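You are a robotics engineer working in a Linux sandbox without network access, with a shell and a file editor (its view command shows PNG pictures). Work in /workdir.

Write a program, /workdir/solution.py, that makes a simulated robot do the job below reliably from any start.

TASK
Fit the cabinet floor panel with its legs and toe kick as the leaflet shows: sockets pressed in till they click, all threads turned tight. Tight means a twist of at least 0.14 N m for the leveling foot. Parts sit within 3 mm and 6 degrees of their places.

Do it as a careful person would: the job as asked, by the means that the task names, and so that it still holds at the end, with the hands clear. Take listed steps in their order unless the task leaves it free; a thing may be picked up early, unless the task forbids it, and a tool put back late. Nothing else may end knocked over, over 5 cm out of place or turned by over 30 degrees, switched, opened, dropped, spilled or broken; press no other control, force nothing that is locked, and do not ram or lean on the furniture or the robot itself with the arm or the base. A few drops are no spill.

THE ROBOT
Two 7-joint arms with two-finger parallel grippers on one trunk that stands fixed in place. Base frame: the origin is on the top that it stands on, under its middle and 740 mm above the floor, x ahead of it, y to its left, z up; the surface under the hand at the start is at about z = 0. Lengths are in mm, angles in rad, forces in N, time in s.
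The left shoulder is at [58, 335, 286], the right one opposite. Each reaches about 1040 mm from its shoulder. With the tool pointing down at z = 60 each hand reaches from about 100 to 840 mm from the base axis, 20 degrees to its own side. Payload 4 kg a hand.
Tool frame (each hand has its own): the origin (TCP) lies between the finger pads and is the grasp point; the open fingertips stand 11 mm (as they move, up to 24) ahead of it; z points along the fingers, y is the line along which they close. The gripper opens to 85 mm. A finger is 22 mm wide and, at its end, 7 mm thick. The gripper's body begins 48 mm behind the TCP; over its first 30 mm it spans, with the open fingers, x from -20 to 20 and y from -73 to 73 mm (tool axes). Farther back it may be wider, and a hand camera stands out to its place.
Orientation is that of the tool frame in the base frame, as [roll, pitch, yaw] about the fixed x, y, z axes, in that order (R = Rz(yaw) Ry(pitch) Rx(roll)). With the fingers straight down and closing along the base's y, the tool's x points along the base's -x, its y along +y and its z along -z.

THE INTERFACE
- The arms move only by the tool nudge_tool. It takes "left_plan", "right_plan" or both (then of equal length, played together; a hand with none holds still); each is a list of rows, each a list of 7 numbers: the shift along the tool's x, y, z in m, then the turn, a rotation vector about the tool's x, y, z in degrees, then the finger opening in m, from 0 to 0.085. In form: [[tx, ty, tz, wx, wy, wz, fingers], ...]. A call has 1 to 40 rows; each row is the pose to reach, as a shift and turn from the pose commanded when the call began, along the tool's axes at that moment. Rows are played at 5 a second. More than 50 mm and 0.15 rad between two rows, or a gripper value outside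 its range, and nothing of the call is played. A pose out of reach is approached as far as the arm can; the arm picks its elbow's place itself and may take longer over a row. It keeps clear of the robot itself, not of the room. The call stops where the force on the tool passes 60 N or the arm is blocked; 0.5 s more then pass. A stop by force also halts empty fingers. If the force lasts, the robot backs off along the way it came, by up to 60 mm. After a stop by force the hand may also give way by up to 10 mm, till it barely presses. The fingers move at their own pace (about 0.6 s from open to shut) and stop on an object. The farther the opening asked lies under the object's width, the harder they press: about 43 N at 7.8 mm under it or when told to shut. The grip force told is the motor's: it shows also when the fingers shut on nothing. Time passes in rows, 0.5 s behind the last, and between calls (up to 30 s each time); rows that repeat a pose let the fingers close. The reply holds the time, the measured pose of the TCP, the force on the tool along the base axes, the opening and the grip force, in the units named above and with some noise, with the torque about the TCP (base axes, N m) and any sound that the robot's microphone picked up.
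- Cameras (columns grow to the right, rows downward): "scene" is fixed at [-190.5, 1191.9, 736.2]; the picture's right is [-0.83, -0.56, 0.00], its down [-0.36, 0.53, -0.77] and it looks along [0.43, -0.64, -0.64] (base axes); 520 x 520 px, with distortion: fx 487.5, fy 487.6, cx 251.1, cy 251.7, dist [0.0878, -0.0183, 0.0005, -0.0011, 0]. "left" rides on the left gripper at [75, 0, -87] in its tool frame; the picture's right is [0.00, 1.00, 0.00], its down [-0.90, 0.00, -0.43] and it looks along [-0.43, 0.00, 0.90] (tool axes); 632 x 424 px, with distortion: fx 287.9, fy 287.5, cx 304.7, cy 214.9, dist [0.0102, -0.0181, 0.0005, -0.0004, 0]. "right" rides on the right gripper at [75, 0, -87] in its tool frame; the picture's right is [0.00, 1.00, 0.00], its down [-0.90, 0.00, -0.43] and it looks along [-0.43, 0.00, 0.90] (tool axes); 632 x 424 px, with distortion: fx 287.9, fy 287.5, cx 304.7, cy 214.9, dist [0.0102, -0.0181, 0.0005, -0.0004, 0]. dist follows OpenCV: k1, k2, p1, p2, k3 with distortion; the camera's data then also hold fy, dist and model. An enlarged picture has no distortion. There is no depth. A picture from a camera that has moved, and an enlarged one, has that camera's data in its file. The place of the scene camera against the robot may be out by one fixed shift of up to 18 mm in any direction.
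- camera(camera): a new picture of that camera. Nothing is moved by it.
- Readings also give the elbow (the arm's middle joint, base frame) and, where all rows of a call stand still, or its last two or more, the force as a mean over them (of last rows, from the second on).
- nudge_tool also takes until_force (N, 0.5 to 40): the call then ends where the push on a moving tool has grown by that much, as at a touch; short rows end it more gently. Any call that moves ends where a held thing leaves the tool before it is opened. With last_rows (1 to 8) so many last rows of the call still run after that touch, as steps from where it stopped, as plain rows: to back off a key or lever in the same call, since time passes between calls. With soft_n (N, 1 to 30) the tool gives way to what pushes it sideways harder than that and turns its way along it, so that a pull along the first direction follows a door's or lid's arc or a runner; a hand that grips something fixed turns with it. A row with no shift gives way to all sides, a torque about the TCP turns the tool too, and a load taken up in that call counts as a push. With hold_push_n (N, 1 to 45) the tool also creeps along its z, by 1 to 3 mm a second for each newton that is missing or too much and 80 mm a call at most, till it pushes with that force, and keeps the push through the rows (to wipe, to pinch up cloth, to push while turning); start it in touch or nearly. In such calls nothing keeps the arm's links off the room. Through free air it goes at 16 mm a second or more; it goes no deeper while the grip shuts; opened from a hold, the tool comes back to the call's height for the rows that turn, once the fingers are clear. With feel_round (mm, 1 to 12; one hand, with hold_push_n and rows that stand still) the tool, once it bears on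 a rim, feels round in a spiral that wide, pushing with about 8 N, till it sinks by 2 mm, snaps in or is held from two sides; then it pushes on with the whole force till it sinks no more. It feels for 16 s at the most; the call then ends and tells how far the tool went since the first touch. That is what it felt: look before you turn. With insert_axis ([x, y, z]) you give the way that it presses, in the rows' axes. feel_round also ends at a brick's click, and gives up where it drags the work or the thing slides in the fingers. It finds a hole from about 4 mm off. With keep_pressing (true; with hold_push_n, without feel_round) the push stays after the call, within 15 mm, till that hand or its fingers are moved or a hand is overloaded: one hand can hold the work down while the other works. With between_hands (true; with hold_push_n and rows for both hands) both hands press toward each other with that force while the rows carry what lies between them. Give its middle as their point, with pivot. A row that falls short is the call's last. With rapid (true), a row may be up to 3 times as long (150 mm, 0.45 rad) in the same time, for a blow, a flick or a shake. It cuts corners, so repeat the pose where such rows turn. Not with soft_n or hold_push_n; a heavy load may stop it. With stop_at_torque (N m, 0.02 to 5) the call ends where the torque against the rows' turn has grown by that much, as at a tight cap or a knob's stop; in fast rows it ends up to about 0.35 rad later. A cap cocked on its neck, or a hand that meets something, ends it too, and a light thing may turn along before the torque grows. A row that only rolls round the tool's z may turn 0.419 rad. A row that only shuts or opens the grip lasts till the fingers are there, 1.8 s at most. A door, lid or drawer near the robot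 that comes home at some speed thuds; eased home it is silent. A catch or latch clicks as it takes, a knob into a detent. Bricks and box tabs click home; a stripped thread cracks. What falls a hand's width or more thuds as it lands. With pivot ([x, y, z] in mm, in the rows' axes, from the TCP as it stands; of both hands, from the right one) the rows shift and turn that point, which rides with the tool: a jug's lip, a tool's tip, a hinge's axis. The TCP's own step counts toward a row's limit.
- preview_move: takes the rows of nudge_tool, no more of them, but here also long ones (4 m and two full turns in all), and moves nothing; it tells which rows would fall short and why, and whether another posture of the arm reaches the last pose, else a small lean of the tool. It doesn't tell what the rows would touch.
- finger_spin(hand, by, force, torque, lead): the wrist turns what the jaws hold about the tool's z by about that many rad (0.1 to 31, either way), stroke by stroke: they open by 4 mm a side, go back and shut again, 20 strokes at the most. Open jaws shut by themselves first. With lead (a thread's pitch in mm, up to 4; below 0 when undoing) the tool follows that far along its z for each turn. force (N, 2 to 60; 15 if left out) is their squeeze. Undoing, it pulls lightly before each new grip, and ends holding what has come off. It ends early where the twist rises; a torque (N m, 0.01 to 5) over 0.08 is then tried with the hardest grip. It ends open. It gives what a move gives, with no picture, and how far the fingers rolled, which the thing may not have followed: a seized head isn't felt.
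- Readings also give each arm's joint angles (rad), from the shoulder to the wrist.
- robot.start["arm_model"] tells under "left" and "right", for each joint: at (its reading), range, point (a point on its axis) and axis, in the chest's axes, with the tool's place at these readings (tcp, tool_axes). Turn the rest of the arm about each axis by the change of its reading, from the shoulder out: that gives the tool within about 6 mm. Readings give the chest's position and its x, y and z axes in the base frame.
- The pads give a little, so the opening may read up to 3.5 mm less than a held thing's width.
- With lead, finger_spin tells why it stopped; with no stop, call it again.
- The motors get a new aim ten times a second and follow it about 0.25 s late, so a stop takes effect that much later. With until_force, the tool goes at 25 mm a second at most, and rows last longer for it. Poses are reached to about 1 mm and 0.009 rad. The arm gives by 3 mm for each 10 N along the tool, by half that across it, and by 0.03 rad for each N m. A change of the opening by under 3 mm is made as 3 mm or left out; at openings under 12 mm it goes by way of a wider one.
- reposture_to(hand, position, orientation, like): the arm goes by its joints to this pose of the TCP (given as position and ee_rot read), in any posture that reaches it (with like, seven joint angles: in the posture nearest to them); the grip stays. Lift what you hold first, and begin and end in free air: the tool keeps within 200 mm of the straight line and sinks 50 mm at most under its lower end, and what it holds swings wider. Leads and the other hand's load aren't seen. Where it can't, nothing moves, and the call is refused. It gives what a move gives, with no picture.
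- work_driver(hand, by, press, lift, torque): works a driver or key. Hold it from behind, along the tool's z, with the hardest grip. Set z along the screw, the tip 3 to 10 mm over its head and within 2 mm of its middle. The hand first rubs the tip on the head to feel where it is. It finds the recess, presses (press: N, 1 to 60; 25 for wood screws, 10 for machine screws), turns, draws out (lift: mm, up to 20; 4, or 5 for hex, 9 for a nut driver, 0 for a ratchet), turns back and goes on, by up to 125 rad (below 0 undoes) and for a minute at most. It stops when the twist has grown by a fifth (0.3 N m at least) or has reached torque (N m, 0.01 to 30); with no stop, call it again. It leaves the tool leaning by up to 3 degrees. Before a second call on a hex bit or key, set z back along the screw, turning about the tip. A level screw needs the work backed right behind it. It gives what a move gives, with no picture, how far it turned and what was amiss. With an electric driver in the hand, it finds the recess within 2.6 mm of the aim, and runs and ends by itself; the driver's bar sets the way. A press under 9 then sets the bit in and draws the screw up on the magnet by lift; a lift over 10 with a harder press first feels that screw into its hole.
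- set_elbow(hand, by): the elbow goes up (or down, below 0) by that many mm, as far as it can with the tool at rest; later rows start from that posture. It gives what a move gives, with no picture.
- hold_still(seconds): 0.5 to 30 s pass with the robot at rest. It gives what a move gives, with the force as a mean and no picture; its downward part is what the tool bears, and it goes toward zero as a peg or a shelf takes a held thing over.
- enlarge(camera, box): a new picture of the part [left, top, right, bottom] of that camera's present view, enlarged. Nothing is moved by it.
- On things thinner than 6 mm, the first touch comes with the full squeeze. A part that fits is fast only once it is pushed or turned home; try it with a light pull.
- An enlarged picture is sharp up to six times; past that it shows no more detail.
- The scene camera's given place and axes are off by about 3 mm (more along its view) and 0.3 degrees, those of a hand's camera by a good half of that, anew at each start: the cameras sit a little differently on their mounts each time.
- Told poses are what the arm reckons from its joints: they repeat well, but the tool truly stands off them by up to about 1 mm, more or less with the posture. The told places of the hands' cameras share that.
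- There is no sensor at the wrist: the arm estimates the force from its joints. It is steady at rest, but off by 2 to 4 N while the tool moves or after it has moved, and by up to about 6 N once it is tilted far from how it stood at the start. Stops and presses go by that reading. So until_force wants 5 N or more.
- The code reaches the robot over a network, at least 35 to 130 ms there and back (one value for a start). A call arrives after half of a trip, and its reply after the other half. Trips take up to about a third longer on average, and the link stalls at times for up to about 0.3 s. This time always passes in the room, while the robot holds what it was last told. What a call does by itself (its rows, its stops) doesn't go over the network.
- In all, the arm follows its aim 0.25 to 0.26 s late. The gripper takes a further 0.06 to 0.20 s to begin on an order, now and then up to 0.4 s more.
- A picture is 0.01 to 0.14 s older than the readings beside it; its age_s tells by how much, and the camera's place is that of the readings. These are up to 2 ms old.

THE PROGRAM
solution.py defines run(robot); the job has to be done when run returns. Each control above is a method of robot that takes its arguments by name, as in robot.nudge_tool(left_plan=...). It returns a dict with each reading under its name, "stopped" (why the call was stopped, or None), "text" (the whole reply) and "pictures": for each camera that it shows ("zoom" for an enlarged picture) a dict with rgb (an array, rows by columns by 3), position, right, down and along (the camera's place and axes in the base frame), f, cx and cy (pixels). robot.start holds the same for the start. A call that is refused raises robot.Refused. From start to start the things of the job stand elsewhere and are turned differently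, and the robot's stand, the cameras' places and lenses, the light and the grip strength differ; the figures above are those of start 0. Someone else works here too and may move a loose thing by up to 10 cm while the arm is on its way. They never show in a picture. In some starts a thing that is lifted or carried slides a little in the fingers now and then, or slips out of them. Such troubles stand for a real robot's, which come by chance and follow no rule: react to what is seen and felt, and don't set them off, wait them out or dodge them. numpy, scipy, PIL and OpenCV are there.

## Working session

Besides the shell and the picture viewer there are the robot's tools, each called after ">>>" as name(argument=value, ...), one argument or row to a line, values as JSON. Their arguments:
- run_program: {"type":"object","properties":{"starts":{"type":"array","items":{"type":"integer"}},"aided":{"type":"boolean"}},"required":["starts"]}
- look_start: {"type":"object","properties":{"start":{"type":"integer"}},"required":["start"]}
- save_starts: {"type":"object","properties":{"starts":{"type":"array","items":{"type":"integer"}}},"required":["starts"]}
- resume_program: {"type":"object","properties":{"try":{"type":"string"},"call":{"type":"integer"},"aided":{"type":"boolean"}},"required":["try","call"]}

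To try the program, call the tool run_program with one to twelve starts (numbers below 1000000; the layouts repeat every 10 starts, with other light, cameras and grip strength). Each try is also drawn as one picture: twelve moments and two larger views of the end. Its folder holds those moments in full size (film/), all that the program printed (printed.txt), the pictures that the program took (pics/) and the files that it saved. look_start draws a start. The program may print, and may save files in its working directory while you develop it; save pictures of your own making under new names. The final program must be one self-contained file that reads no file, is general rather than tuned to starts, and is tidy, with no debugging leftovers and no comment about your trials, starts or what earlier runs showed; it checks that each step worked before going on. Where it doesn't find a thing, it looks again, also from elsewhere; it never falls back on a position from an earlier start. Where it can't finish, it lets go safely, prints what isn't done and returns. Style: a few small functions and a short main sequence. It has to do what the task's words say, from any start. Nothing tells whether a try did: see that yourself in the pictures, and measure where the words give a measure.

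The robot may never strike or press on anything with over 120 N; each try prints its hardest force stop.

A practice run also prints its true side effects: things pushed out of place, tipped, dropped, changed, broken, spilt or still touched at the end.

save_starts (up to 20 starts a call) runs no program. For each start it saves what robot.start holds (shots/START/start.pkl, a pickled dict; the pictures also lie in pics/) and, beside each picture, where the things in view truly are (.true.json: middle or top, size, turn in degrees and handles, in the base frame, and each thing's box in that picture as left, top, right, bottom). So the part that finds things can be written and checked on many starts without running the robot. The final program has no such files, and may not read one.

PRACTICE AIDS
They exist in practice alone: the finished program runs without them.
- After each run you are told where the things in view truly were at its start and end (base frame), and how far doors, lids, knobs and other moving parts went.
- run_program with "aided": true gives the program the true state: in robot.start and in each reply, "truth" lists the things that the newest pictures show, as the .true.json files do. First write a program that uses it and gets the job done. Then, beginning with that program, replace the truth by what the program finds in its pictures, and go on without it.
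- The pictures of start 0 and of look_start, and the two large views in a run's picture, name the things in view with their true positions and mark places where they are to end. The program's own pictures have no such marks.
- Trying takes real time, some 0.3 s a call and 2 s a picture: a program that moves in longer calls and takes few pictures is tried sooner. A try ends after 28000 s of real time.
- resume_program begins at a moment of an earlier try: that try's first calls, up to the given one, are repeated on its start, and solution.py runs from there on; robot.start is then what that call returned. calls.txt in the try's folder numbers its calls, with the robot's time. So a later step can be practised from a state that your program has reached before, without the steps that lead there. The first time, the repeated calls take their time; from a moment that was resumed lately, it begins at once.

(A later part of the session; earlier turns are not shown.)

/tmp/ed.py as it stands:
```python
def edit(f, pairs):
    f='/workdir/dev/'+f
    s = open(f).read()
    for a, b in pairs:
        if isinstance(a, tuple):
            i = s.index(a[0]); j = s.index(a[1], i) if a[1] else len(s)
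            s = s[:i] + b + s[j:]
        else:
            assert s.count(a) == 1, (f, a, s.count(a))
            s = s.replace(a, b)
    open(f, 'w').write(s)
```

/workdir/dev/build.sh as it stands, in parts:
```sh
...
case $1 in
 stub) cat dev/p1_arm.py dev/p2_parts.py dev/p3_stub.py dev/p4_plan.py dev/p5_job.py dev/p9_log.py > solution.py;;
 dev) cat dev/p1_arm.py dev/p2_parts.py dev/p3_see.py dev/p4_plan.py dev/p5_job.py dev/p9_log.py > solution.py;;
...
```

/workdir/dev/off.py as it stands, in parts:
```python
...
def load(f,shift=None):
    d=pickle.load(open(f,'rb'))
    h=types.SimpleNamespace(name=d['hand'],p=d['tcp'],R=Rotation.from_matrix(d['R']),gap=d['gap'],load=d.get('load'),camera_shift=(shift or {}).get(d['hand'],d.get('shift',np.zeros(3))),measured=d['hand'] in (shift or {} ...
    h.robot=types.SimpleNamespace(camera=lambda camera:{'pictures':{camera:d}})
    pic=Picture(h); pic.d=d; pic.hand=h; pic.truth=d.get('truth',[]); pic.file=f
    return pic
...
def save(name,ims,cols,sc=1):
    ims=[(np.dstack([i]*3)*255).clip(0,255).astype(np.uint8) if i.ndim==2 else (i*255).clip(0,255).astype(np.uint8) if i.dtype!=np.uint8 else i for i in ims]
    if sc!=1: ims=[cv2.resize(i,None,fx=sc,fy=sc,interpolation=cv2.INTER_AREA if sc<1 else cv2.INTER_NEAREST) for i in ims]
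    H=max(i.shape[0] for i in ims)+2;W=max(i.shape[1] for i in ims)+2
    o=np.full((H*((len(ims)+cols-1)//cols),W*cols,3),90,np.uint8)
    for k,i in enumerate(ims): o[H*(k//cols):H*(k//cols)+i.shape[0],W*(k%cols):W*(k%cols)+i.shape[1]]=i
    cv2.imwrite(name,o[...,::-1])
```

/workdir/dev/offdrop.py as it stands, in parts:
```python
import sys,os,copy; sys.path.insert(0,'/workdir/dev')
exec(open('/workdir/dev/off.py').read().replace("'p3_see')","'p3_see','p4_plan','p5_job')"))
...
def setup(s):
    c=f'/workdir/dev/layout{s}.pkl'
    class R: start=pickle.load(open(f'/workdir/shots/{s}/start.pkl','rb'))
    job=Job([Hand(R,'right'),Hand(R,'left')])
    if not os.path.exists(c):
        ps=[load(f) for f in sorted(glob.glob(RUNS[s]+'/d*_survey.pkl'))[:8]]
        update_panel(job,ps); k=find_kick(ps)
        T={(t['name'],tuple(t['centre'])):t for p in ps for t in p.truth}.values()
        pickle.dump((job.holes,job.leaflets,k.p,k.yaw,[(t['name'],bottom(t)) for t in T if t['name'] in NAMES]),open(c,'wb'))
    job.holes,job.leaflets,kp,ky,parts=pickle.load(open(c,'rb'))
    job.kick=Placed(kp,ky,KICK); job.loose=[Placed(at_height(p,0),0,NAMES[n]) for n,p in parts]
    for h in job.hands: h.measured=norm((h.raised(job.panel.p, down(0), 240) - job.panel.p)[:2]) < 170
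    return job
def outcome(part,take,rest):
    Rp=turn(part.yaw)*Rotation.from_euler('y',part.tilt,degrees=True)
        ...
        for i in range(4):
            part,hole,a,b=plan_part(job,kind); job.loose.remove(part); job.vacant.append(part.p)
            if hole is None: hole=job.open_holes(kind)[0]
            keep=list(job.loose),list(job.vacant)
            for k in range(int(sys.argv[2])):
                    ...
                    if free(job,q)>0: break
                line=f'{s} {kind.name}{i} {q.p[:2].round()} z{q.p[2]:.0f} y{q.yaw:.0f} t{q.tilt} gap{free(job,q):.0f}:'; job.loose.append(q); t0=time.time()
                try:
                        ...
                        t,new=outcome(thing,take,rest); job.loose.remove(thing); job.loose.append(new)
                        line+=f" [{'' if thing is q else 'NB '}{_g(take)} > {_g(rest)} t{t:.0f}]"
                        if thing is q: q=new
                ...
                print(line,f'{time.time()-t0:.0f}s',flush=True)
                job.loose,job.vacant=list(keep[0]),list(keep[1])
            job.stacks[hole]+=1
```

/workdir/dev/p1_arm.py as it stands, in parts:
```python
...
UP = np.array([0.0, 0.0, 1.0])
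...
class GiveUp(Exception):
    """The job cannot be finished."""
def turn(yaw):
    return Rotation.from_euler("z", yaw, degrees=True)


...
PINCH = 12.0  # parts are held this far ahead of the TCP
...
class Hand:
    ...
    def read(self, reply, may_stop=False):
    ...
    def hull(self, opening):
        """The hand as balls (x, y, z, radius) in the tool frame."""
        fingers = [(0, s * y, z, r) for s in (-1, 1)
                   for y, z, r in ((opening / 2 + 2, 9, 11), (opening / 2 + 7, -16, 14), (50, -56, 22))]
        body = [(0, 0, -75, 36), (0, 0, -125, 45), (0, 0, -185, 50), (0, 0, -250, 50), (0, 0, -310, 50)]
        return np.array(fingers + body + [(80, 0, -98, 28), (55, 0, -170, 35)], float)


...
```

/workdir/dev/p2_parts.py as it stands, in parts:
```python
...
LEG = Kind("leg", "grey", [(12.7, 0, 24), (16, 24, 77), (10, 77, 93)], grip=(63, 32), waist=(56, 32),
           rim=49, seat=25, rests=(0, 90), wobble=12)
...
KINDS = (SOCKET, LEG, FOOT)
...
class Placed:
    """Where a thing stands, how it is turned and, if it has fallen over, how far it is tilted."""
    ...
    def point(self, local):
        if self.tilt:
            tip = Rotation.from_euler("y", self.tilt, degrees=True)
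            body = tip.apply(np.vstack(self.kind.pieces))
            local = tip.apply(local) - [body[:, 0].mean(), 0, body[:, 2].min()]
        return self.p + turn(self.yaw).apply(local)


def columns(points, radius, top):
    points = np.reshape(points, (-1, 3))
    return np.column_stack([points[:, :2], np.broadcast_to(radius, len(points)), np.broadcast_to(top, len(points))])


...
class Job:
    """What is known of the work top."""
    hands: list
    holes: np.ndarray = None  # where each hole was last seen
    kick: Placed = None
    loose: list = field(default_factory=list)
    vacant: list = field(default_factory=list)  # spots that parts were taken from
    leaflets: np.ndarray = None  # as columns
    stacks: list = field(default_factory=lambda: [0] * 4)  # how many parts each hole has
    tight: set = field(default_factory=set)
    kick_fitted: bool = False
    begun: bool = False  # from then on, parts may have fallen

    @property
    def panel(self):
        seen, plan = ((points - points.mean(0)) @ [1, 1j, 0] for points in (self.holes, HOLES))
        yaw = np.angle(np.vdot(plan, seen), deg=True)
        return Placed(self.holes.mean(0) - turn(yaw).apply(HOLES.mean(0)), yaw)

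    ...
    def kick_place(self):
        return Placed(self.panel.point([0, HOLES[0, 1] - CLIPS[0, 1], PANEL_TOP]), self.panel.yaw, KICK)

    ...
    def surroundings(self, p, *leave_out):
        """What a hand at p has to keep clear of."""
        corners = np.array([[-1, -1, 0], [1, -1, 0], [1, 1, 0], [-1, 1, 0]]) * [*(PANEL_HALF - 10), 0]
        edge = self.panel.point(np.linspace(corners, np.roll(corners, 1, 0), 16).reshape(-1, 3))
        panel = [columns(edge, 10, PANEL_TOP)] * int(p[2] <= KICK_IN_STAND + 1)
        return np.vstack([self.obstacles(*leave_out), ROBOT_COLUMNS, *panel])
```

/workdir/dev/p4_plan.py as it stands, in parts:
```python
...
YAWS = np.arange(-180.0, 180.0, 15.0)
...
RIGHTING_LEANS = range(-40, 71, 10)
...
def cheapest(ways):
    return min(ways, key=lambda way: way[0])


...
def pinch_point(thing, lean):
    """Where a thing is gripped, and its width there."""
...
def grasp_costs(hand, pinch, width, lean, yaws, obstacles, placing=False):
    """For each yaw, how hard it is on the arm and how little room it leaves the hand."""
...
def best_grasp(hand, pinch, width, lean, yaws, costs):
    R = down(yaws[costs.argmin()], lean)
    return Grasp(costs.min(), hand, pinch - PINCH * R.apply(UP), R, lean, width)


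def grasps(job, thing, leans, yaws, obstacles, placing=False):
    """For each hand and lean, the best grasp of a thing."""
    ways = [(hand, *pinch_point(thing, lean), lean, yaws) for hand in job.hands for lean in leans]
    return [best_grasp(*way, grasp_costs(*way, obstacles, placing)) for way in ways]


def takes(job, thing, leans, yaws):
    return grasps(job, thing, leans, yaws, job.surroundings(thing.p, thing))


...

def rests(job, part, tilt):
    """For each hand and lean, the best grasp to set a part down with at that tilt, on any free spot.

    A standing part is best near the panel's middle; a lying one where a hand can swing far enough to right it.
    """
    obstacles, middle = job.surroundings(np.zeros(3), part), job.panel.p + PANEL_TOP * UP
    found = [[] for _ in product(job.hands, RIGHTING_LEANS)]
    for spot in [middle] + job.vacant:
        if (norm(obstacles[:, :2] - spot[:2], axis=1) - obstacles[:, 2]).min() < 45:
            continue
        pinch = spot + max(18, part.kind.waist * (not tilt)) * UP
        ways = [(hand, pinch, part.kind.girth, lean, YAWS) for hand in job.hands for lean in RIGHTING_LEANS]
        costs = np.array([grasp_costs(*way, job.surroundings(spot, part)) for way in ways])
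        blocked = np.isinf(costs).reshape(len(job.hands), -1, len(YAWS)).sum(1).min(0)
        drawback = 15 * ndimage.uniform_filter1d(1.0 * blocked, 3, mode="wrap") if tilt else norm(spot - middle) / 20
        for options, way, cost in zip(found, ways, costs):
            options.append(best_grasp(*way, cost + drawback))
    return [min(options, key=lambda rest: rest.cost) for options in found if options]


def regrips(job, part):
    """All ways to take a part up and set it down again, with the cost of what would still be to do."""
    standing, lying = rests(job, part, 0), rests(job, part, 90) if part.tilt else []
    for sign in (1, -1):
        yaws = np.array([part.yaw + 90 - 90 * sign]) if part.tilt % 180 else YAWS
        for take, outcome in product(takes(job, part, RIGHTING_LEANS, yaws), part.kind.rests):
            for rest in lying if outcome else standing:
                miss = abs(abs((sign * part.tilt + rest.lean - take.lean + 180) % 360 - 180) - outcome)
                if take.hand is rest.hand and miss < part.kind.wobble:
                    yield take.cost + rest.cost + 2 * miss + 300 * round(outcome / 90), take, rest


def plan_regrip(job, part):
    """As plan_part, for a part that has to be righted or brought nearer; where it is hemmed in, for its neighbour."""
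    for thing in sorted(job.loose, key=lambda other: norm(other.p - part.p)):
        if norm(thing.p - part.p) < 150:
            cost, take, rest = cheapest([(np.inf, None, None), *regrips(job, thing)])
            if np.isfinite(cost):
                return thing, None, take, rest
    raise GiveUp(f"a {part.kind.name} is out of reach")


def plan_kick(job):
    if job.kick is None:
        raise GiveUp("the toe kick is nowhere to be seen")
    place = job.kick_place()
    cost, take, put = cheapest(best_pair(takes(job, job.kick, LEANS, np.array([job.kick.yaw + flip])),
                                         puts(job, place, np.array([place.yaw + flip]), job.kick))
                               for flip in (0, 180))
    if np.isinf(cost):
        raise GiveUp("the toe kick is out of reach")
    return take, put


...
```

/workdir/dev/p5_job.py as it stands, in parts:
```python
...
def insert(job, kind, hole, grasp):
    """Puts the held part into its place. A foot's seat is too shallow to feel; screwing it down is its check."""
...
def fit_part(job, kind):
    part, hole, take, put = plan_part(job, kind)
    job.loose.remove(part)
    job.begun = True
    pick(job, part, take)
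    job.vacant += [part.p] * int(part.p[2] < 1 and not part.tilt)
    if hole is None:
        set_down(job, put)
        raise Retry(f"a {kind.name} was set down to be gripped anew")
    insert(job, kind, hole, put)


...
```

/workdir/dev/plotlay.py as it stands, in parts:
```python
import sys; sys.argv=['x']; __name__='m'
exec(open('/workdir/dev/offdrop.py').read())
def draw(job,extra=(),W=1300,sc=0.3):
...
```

View /workdir/m.png

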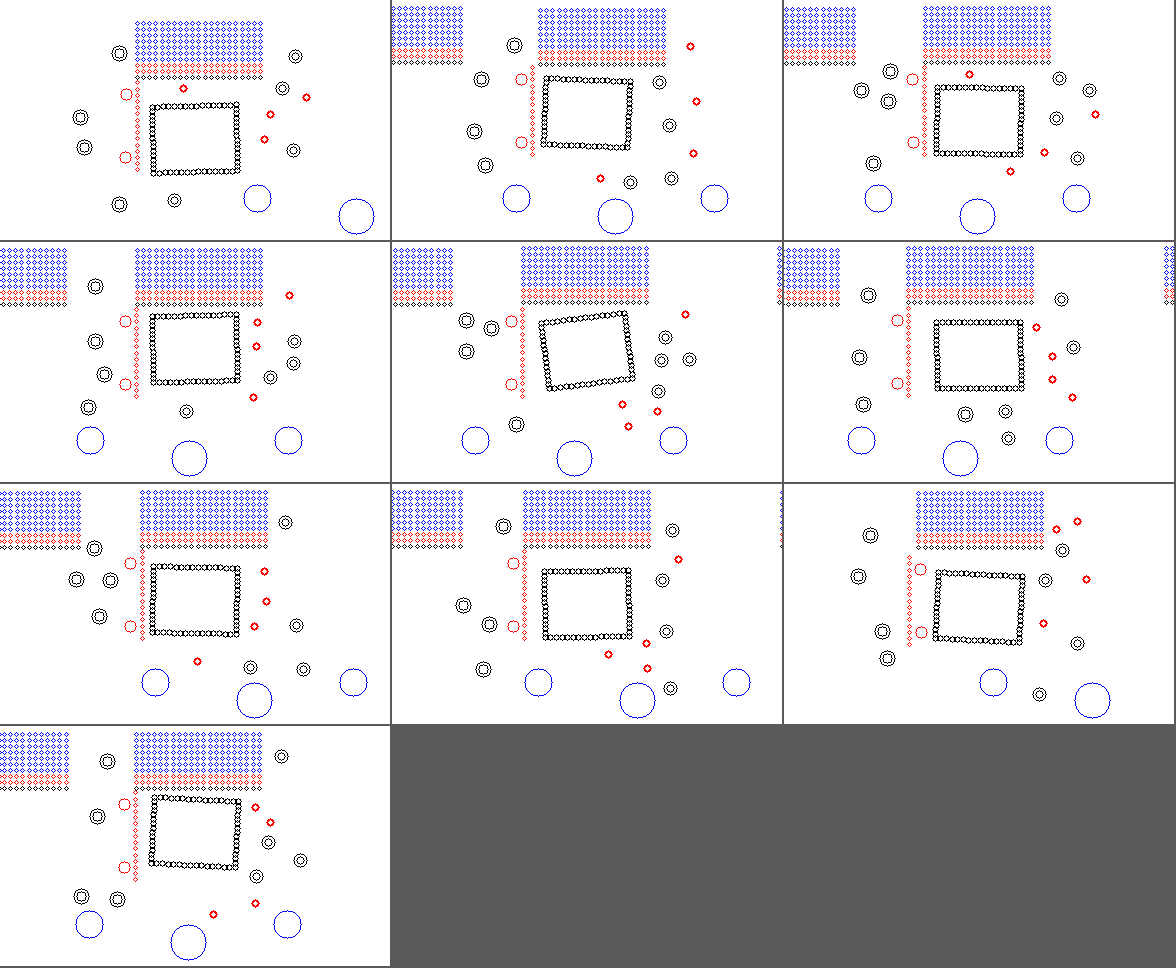

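```bash
cd /workdir; cat > /tmp/e1.py <<'E'
import sys; sys.path.insert(0,'/workdir/dev')
from ed import edit
edit('p1_arm.py',[(('        fingers = [(0, s * y','        body = '),
'''        fingers = [(x, side * y, z, r) for side in (-1, 1) for x, y, z, r in (
            (-7, opening / 2 + 3, 16, 5), (7, opening / 2 + 3, 16, 5), (0, opening / 2 + 2, 0, 10),
            (0, opening / 2 + 7, -22, 14), (0, 50, -56, 22))]
''')])
edit('p2_parts.py',[("    vacant: list = field(default_factory=list)  # spots that parts were taken from\n",
"    homes: list = field(default_factory=list)  # where the parts stood at first\n"),
])
edit('p4_plan.py',[
('''def takes(job, thing, leans, yaws):
    return grasps(job, thing, leans, yaws, job.surroundings(thing.p, thing))
''','''def takes(job, thing, leans, yaws, offset=0):
    return grasps(job, replace(thing, p=thing.p + offset), leans, yaws, job.surroundings(thing.p, thing))
'''),
(('def rests(job, part, tilt):','def plan_kick'),
'''def rests(job, part, tilt):
    """For each hand and lean, the best grasp to set a part down with at that tilt, on any free spot.

    A standing part is best near the panel's middle; a lying one where a hand can swing far enough to right it.
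    """
    taken, middle = np.vstack([job.surroundings(np.zeros(3), part), columns(job.holes, 10, 0)]), job.panel.p
    found = [[] for _ in product(job.hands, RIGHTING_LEANS)]
    for spot in map(job.ground, np.linspace(middle, job.homes, 6)[1:].reshape(-1, 3).tolist() + [middle]):
        if (norm(taken[:, :2] - spot[:2], axis=1) - taken[:, 2]).min() < 45:
            continue
        pinch = spot + max(18, part.kind.waist * (not tilt)) * UP
        ways = [(hand, pinch, part.kind.girth, lean, YAWS) for hand in job.hands for lean in RIGHTING_LEANS]
        costs = np.array([grasp_costs(*way, job.surroundings(spot, part)) for way in ways])
        blocked = np.isinf(costs).reshape(len(job.hands), -1, len(YAWS)).sum(1).min(0)
        drawback = 15 * ndimage.uniform_filter1d(1.0 * blocked, 3, mode="wrap") if tilt else norm(spot - middle) / 20
        for options, way, cost in zip(found, ways, costs):
            options.append(best_grasp(*way, cost + drawback))
    return [min(options, key=lambda rest: rest.cost) for options in found if options]


def regrips(job, part):
    """All ways to take a part up and set it down again, with the cost of what would still be to do."""
    standing, lying = rests(job, part, 0), rests(job, part, 90) if part.tilt else []
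    for sign in (1, -1):
        yaws = np.array([part.yaw + 90 - 90 * sign]) if part.tilt % 180 else YAWS
        for take, outcome in product(takes(job, part, RIGHTING_LEANS, yaws), part.kind.rests):
            for rest in lying if outcome else standing:
                miss = abs(abs((sign * part.tilt + rest.lean - take.lean + 180) % 360 - 180) - outcome)
                if take.hand is rest.hand and miss < part.kind.wobble:
                    yield take.cost + rest.cost + 2 * miss + 300 * round(outcome / 90), take, rest
    # Where a part is hemmed in, a grasp off its middle still serves to move it to a free spot.
    yaws = part.yaw + np.array([-15, 0, 15, 165, 180, 195]) if part.tilt % 180 else YAWS
    for offset in product((0, -20, 15) if part.kind is LEG else (0, -6, 6), (0, -5, 5), (0, 14)):
        for take, rest in zip(takes(job, part, RIGHTING_LEANS, yaws, turn(part.yaw).apply(offset)), lying):
            yield take.cost + rest.cost + 1000 + 10 * norm(offset) + abs(take.lean) * offset[2], take, rest


def plan_regrip(job, part):
    """As plan_part, for a part that has to be righted or brought nearer; where it is hemmed in, for its neighbour."""
    for thing in sorted(job.loose, key=lambda other: norm(other.p - part.p)):
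        if norm(thing.p - part.p) < 150:
            cost, take, rest = cheapest([(np.inf, None, None), *regrips(job, thing)])
            if np.isfinite(cost):
                return thing, None, take, rest
    raise GiveUp(f"a {part.kind.name} is out of reach")


'''),
])
edit('p5_job.py',[("    job.vacant += [part.p] * int(part.p[2] < 1 and not part.tilt)\n",""),
("    job.loose.remove(part)\n    job.begun = True\n","    job.homes = job.homes or [other.p for other in job.loose]\n    job.loose.remove(part)\n    job.begun = True\n")])
s=open('/workdir/dev/offdrop.py').read()
s=s.replace("; job.vacant.append(part.p)","").replace("keep=list(job.loose),list(job.vacant)","keep=list(job.loose)").replace("job.loose,job.vacant=list(keep[0]),list(keep[1])","job.loose=list(keep)")
s=s.replace("    return job\n","    job.homes=[o.p for o in job.loose]\n    return job\n")
s=s.replace('''line+=f" [{'' if thing is q else 'NB '}''','''line+=f" [{'' if thing is q else 'NB '}{'OFF ' if norm(take.p+PINCH*take.R.apply(UP)-pinch_point(thing,take.lean)[0])>1 else ''}''')
s=s.replace("; t0=time.time()","; t0=time.time(); import pickle; case=pickle.dumps(([(o.p,o.yaw,KINDS.index(o.kind),o.tilt) for o in job.loose],list(job.stacks),s,job.kick_fitted))")
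s=s.replace("                job.loose=list(keep)","                if line.endswith(('LOOP','GIVEUP')): open(f'/tmp/case_{s}_{kind.name}{i}_{k}.pkl','wb').write(case)\n                job.loose=list(keep)")
open('/workdir/dev/offdrop.py','w').write(s)
E
python /tmp/e1.py; rm -f /tmp/case_*; export OMP_NUM_THREADS=1 OPENBLAS_NUM_THREADS=1; (timeout 560 python dev/offdrop.py 0,1,2,3,4 2 > /tmp/o1.txt 2>&1 &) ; timeout 560 python dev/offdrop.py 5,6,7,8,9 2 > /tmp/o2.txt 2>&1; cat /tmp/o1.txt /tmp/o2.txt | wc -l; grep -hE "LOOP|GIVEUP|Error|NB" /tmp/o1.txt /tmp/o2.txt | cut -c1-260; tail -3 /tmp/o1.txt
```

```text
100
0 leg0 [467. 296.] z0 y166 t90 gap2: [NB l 90/0 c16 > l -135/0 c1 t0] [NB l -195/0 c0 > l -105/0 c15 t0] [NB l -195/0 c0 > l -180/0 c11 t0] [NB l -180/0 c0 > l -180/0 c11 t0] [NB l -180/0 c0 > l -180/0 c11 t0] [NB l -180/0 c0 > l -180/0 c11 t0] [NB l -180/0 c0
1 foot3 [152. -17.] z0 y69 t66 gap42: [l -111/0 c56 > l -165/60 c50 t6] 11s
1 foot3 [148.  83.] z0 y242 t66 gap50: [l 62/0 c16 > l -165/60 c50 t6] 12s
2 socket0 [319. 222.] z0 y216 t180 gap12: [l -105/-40 c49 > l 45/30 c59 t110] [r -135/0 c0 > r -120/0 c40 t109] [l 60/-40 c20 > l 30/50 c31 t19] 27s
```

```bash
cd /workdir; cat > dev/plotcase.py <<'E'
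import sys; files=sys.argv[1:]; sys.argv=['x']; __name__='m'
exec(open('/workdir/dev/offdrop.py').read())
def case(f):
    loose,stacks,s,kf=pickle.load(open(f,'rb')); job=setup(s)
    job.loose=[Placed(p,y,KINDS[k],t) for p,y,k,t in loose]; job.stacks=stacks
    if kf: job.kick=job.kick_place(); job.kick_fitted=True
    return job
def draw(job,q,W=400,sc=0.8):
    im=np.full((int(W*sc),int(W*sc),3),255,np.uint8)
    px=lambda p:(int((q.p[1]+W/2-p[1])*sc),int((q.p[0]+W/2-p[0])*sc))
    for x,y,r,t in job.surroundings(np.zeros(3),q):
        cv2.circle(im,px((x,y)),max(1,int(r*sc)),(0,0,0) if t<50 else (255,0,0) if t<100 else (0,0,255),1)
    for piece in q.kind.pieces: cv2.fillConvexPoly(im,cv2.convexHull(np.int32([px(p) for p in q.point(piece)])),(0,160,0))
    return im
if files:
    ims=[]
    for f in files:
        job=case(f); im=draw(job,job.loose[-1]); cv2.putText(im,f[10:-4]+f' t{job.loose[-1].tilt}',(3,12),0,0.45,(255,0,255)); ims.append(im)
    save('/workdir/m.png',ims,4)
E
export OMP_NUM_THREADS=1 OPENBLAS_NUM_THREADS=1; (python dev/offdrop.py 2,3,4 2 > /tmp/o3.txt 2>&1 &) ; (python dev/offdrop.py 7,8,9 2 > /tmp/o4.txt 2>&1 &) ; sleep 570; cat /tmp/o3.txt /tmp/o4.txt | wc -l;  grep -hE "LOOP|GIVEUP|Error|NB" /tmp/o3.txt /tmp/o4.txt | cut -c1-260
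```

```text
98
8 foot3 [135. 300.] z0 y196 t180 gap8: GIVEUP 10s
```

```bash
cd /workdir; sleep 240; cat /tmp/o[1-4].txt | wc -l;  grep -hE "LOOP|GIVEUP|Error|NB" /tmp/o[1-4].txt | cut -c1-260; grep -h OFF /tmp/o[1-4].txt | cut -c1-200; python dev/plotcase.py /tmp/case_*
```

```text
243
0 leg0 [467. 296.] z0 y166 t90 gap2: [NB l 90/0 c16 > l -135/0 c1 t0] [NB l -195/0 c0 > l -105/0 c15 t0] [NB l -195/0 c0 > l -180/0 c11 t0] [NB l -180/0 c0 > l -180/0 c11 t0] [NB l -180/0 c0 > l -180/0 c11 t0] [NB l -180/0 c0 > l -180/0 c11 t0] [NB l -180/0 c0
8 foot3 [135. 300.] z0 y196 t180 gap8: GIVEUP 10s
0 leg2 [407. 641.] z0 y93 t90 gap17: [OFF l -72/10 c55 > l -180/10 c36 t90] [l -15/50 c37 > l -195/-40 c18 t0] 12s
0 leg3 [286. 399.] z19 y328 t90 gap13: [OFF l -227/-40 c62 > l 15/-40 c54 t90] [l 30/-40 c25 > l -195/50 c43 t0] 13s
1 socket1 [463. 522.] z0 y280 t109 gap16: [OFF l -80/0 c44 > l -210/0 c45 t109] [r -210/60 c53 > r -15/-40 c20 t9] 15s
1 leg0 [ 445. -197.] z0 y174 t90 gap12: [OFF r -201/10 c55 > r -45/10 c42 t90] [r -210/-30 c23 > r -195/60 c36 t0] 14s
1 leg0 [367.   1.] z19 y242 t90 gap7: [OFF r -133/10 c53 > r -45/10 c42 t90] [r -210/-30 c23 > r -195/60 c36 t0] 15s
1 leg1 [ 424. -106.] z0 y26 t90 gap10: [OFF l 41/-20 c63 > l -60/-20 c64 t90] [l -75/40 c30 > l 60/-40 c19 t10] 17s
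5 leg1 [ 278. -260.] z0 y178 t90 gap15: [OFF r -167/-20 c59 > r -150/-20 c55 t90] [l 15/-30 c25 > l -165/60 c37 t0] 16s
6 leg0 [217.  99.] z19 y72 t90 gap4: [OFF l 57/0 c50 > l -240/0 c40 t90] [l -225/40 c30 > l -150/-40 c18 t10] 13s
6 leg2 [301. 127.] z19 y138 t90 gap7: [OFF r -57/-10 c57 > r -180/-10 c39 t90] [r -165/-30 c22 > r -180/60 c36 t0] 15s
6 foot2 [501. -72.] z0 y166 t66 gap5: [OFF l 1/0 c50 > l 15/0 c29 t66] [l -180/20 c15 > l -180/-40 c19 t6] 20s
2 leg2 [ 216. -177.] z0 y353 t90 gap6: [OFF l -172/0 c53 > l -210/0 c55 t90] [r -225/-30 c47 > r -210/50 c31 t10] 17s
3 socket3 [307. 230.] z0 y159 t109 gap15: [OFF r -36/-20 c66 > r -240/-20 c45 t109] [r -45/50 c52 > r -45/-40 c21 t19] 17s
3 leg2 [445. -68.] z19 y202 t90 gap4: [OFF l 37/10 c59 > l -240/10 c53 t90] [r -255/-40 c57 > r -45/50 c30 t0] 17s
3 foot1 [322. -67.] z19 y156 t66 gap9: [OFF l -9/30 c71 > l -255/30 c93 t66] [r -270/-20 c14 > r -255/40 c29 t6] 24s
4 leg3 [ 334. -109.] z19 y300 t90 gap3: [OFF l -255/10 c54 > l -180/10 c40 t90] [l -165/-20 c13 > l -180/70 c55 t0] 12s
7 leg2 [130.  29.] z0 y122 t90 gap27: [OFF r -58/0 c45 > r -240/0 c39 t90] [r -240/-30 c18 > r -45/60 c35 t0] 11s
7 foot1 [397. -10.] z0 y22 t66 gap4: [OFF r -143/0 c38 > r -240/0 c39 t66] [r -255/-40 c22 > r -75/20 c12 t6] 19s
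8 leg3 [472. 286.] z0 y286 t90 gap8: [OFF l -239/0 c47 > l -210/0 c31 t90] [l -45/40 c31 > l -195/-40 c18 t10] 9s
9 socket1 [394. 123.] z19 y172 t109 gap17: [OFF r -203/-30 c66 > r -240/-30 c50 t109] [r -45/-40 c18 > r -240/50 c32 t19] 11s
9 leg1 [297. -82.] z19 y174 t90 gap4: [OFF l -201/10 c55 > l 45/10 c48 t90] [l -120/-30 c18 > l -150/60 c37 t0] 14s
9 leg3 [215.  14.] z0 y71 t90 gap9: [OFF l 71/0 c51 > l 15/0 c59 t90] [r -165/-20 c11 > r -240/60 c49 t10] 14s
```

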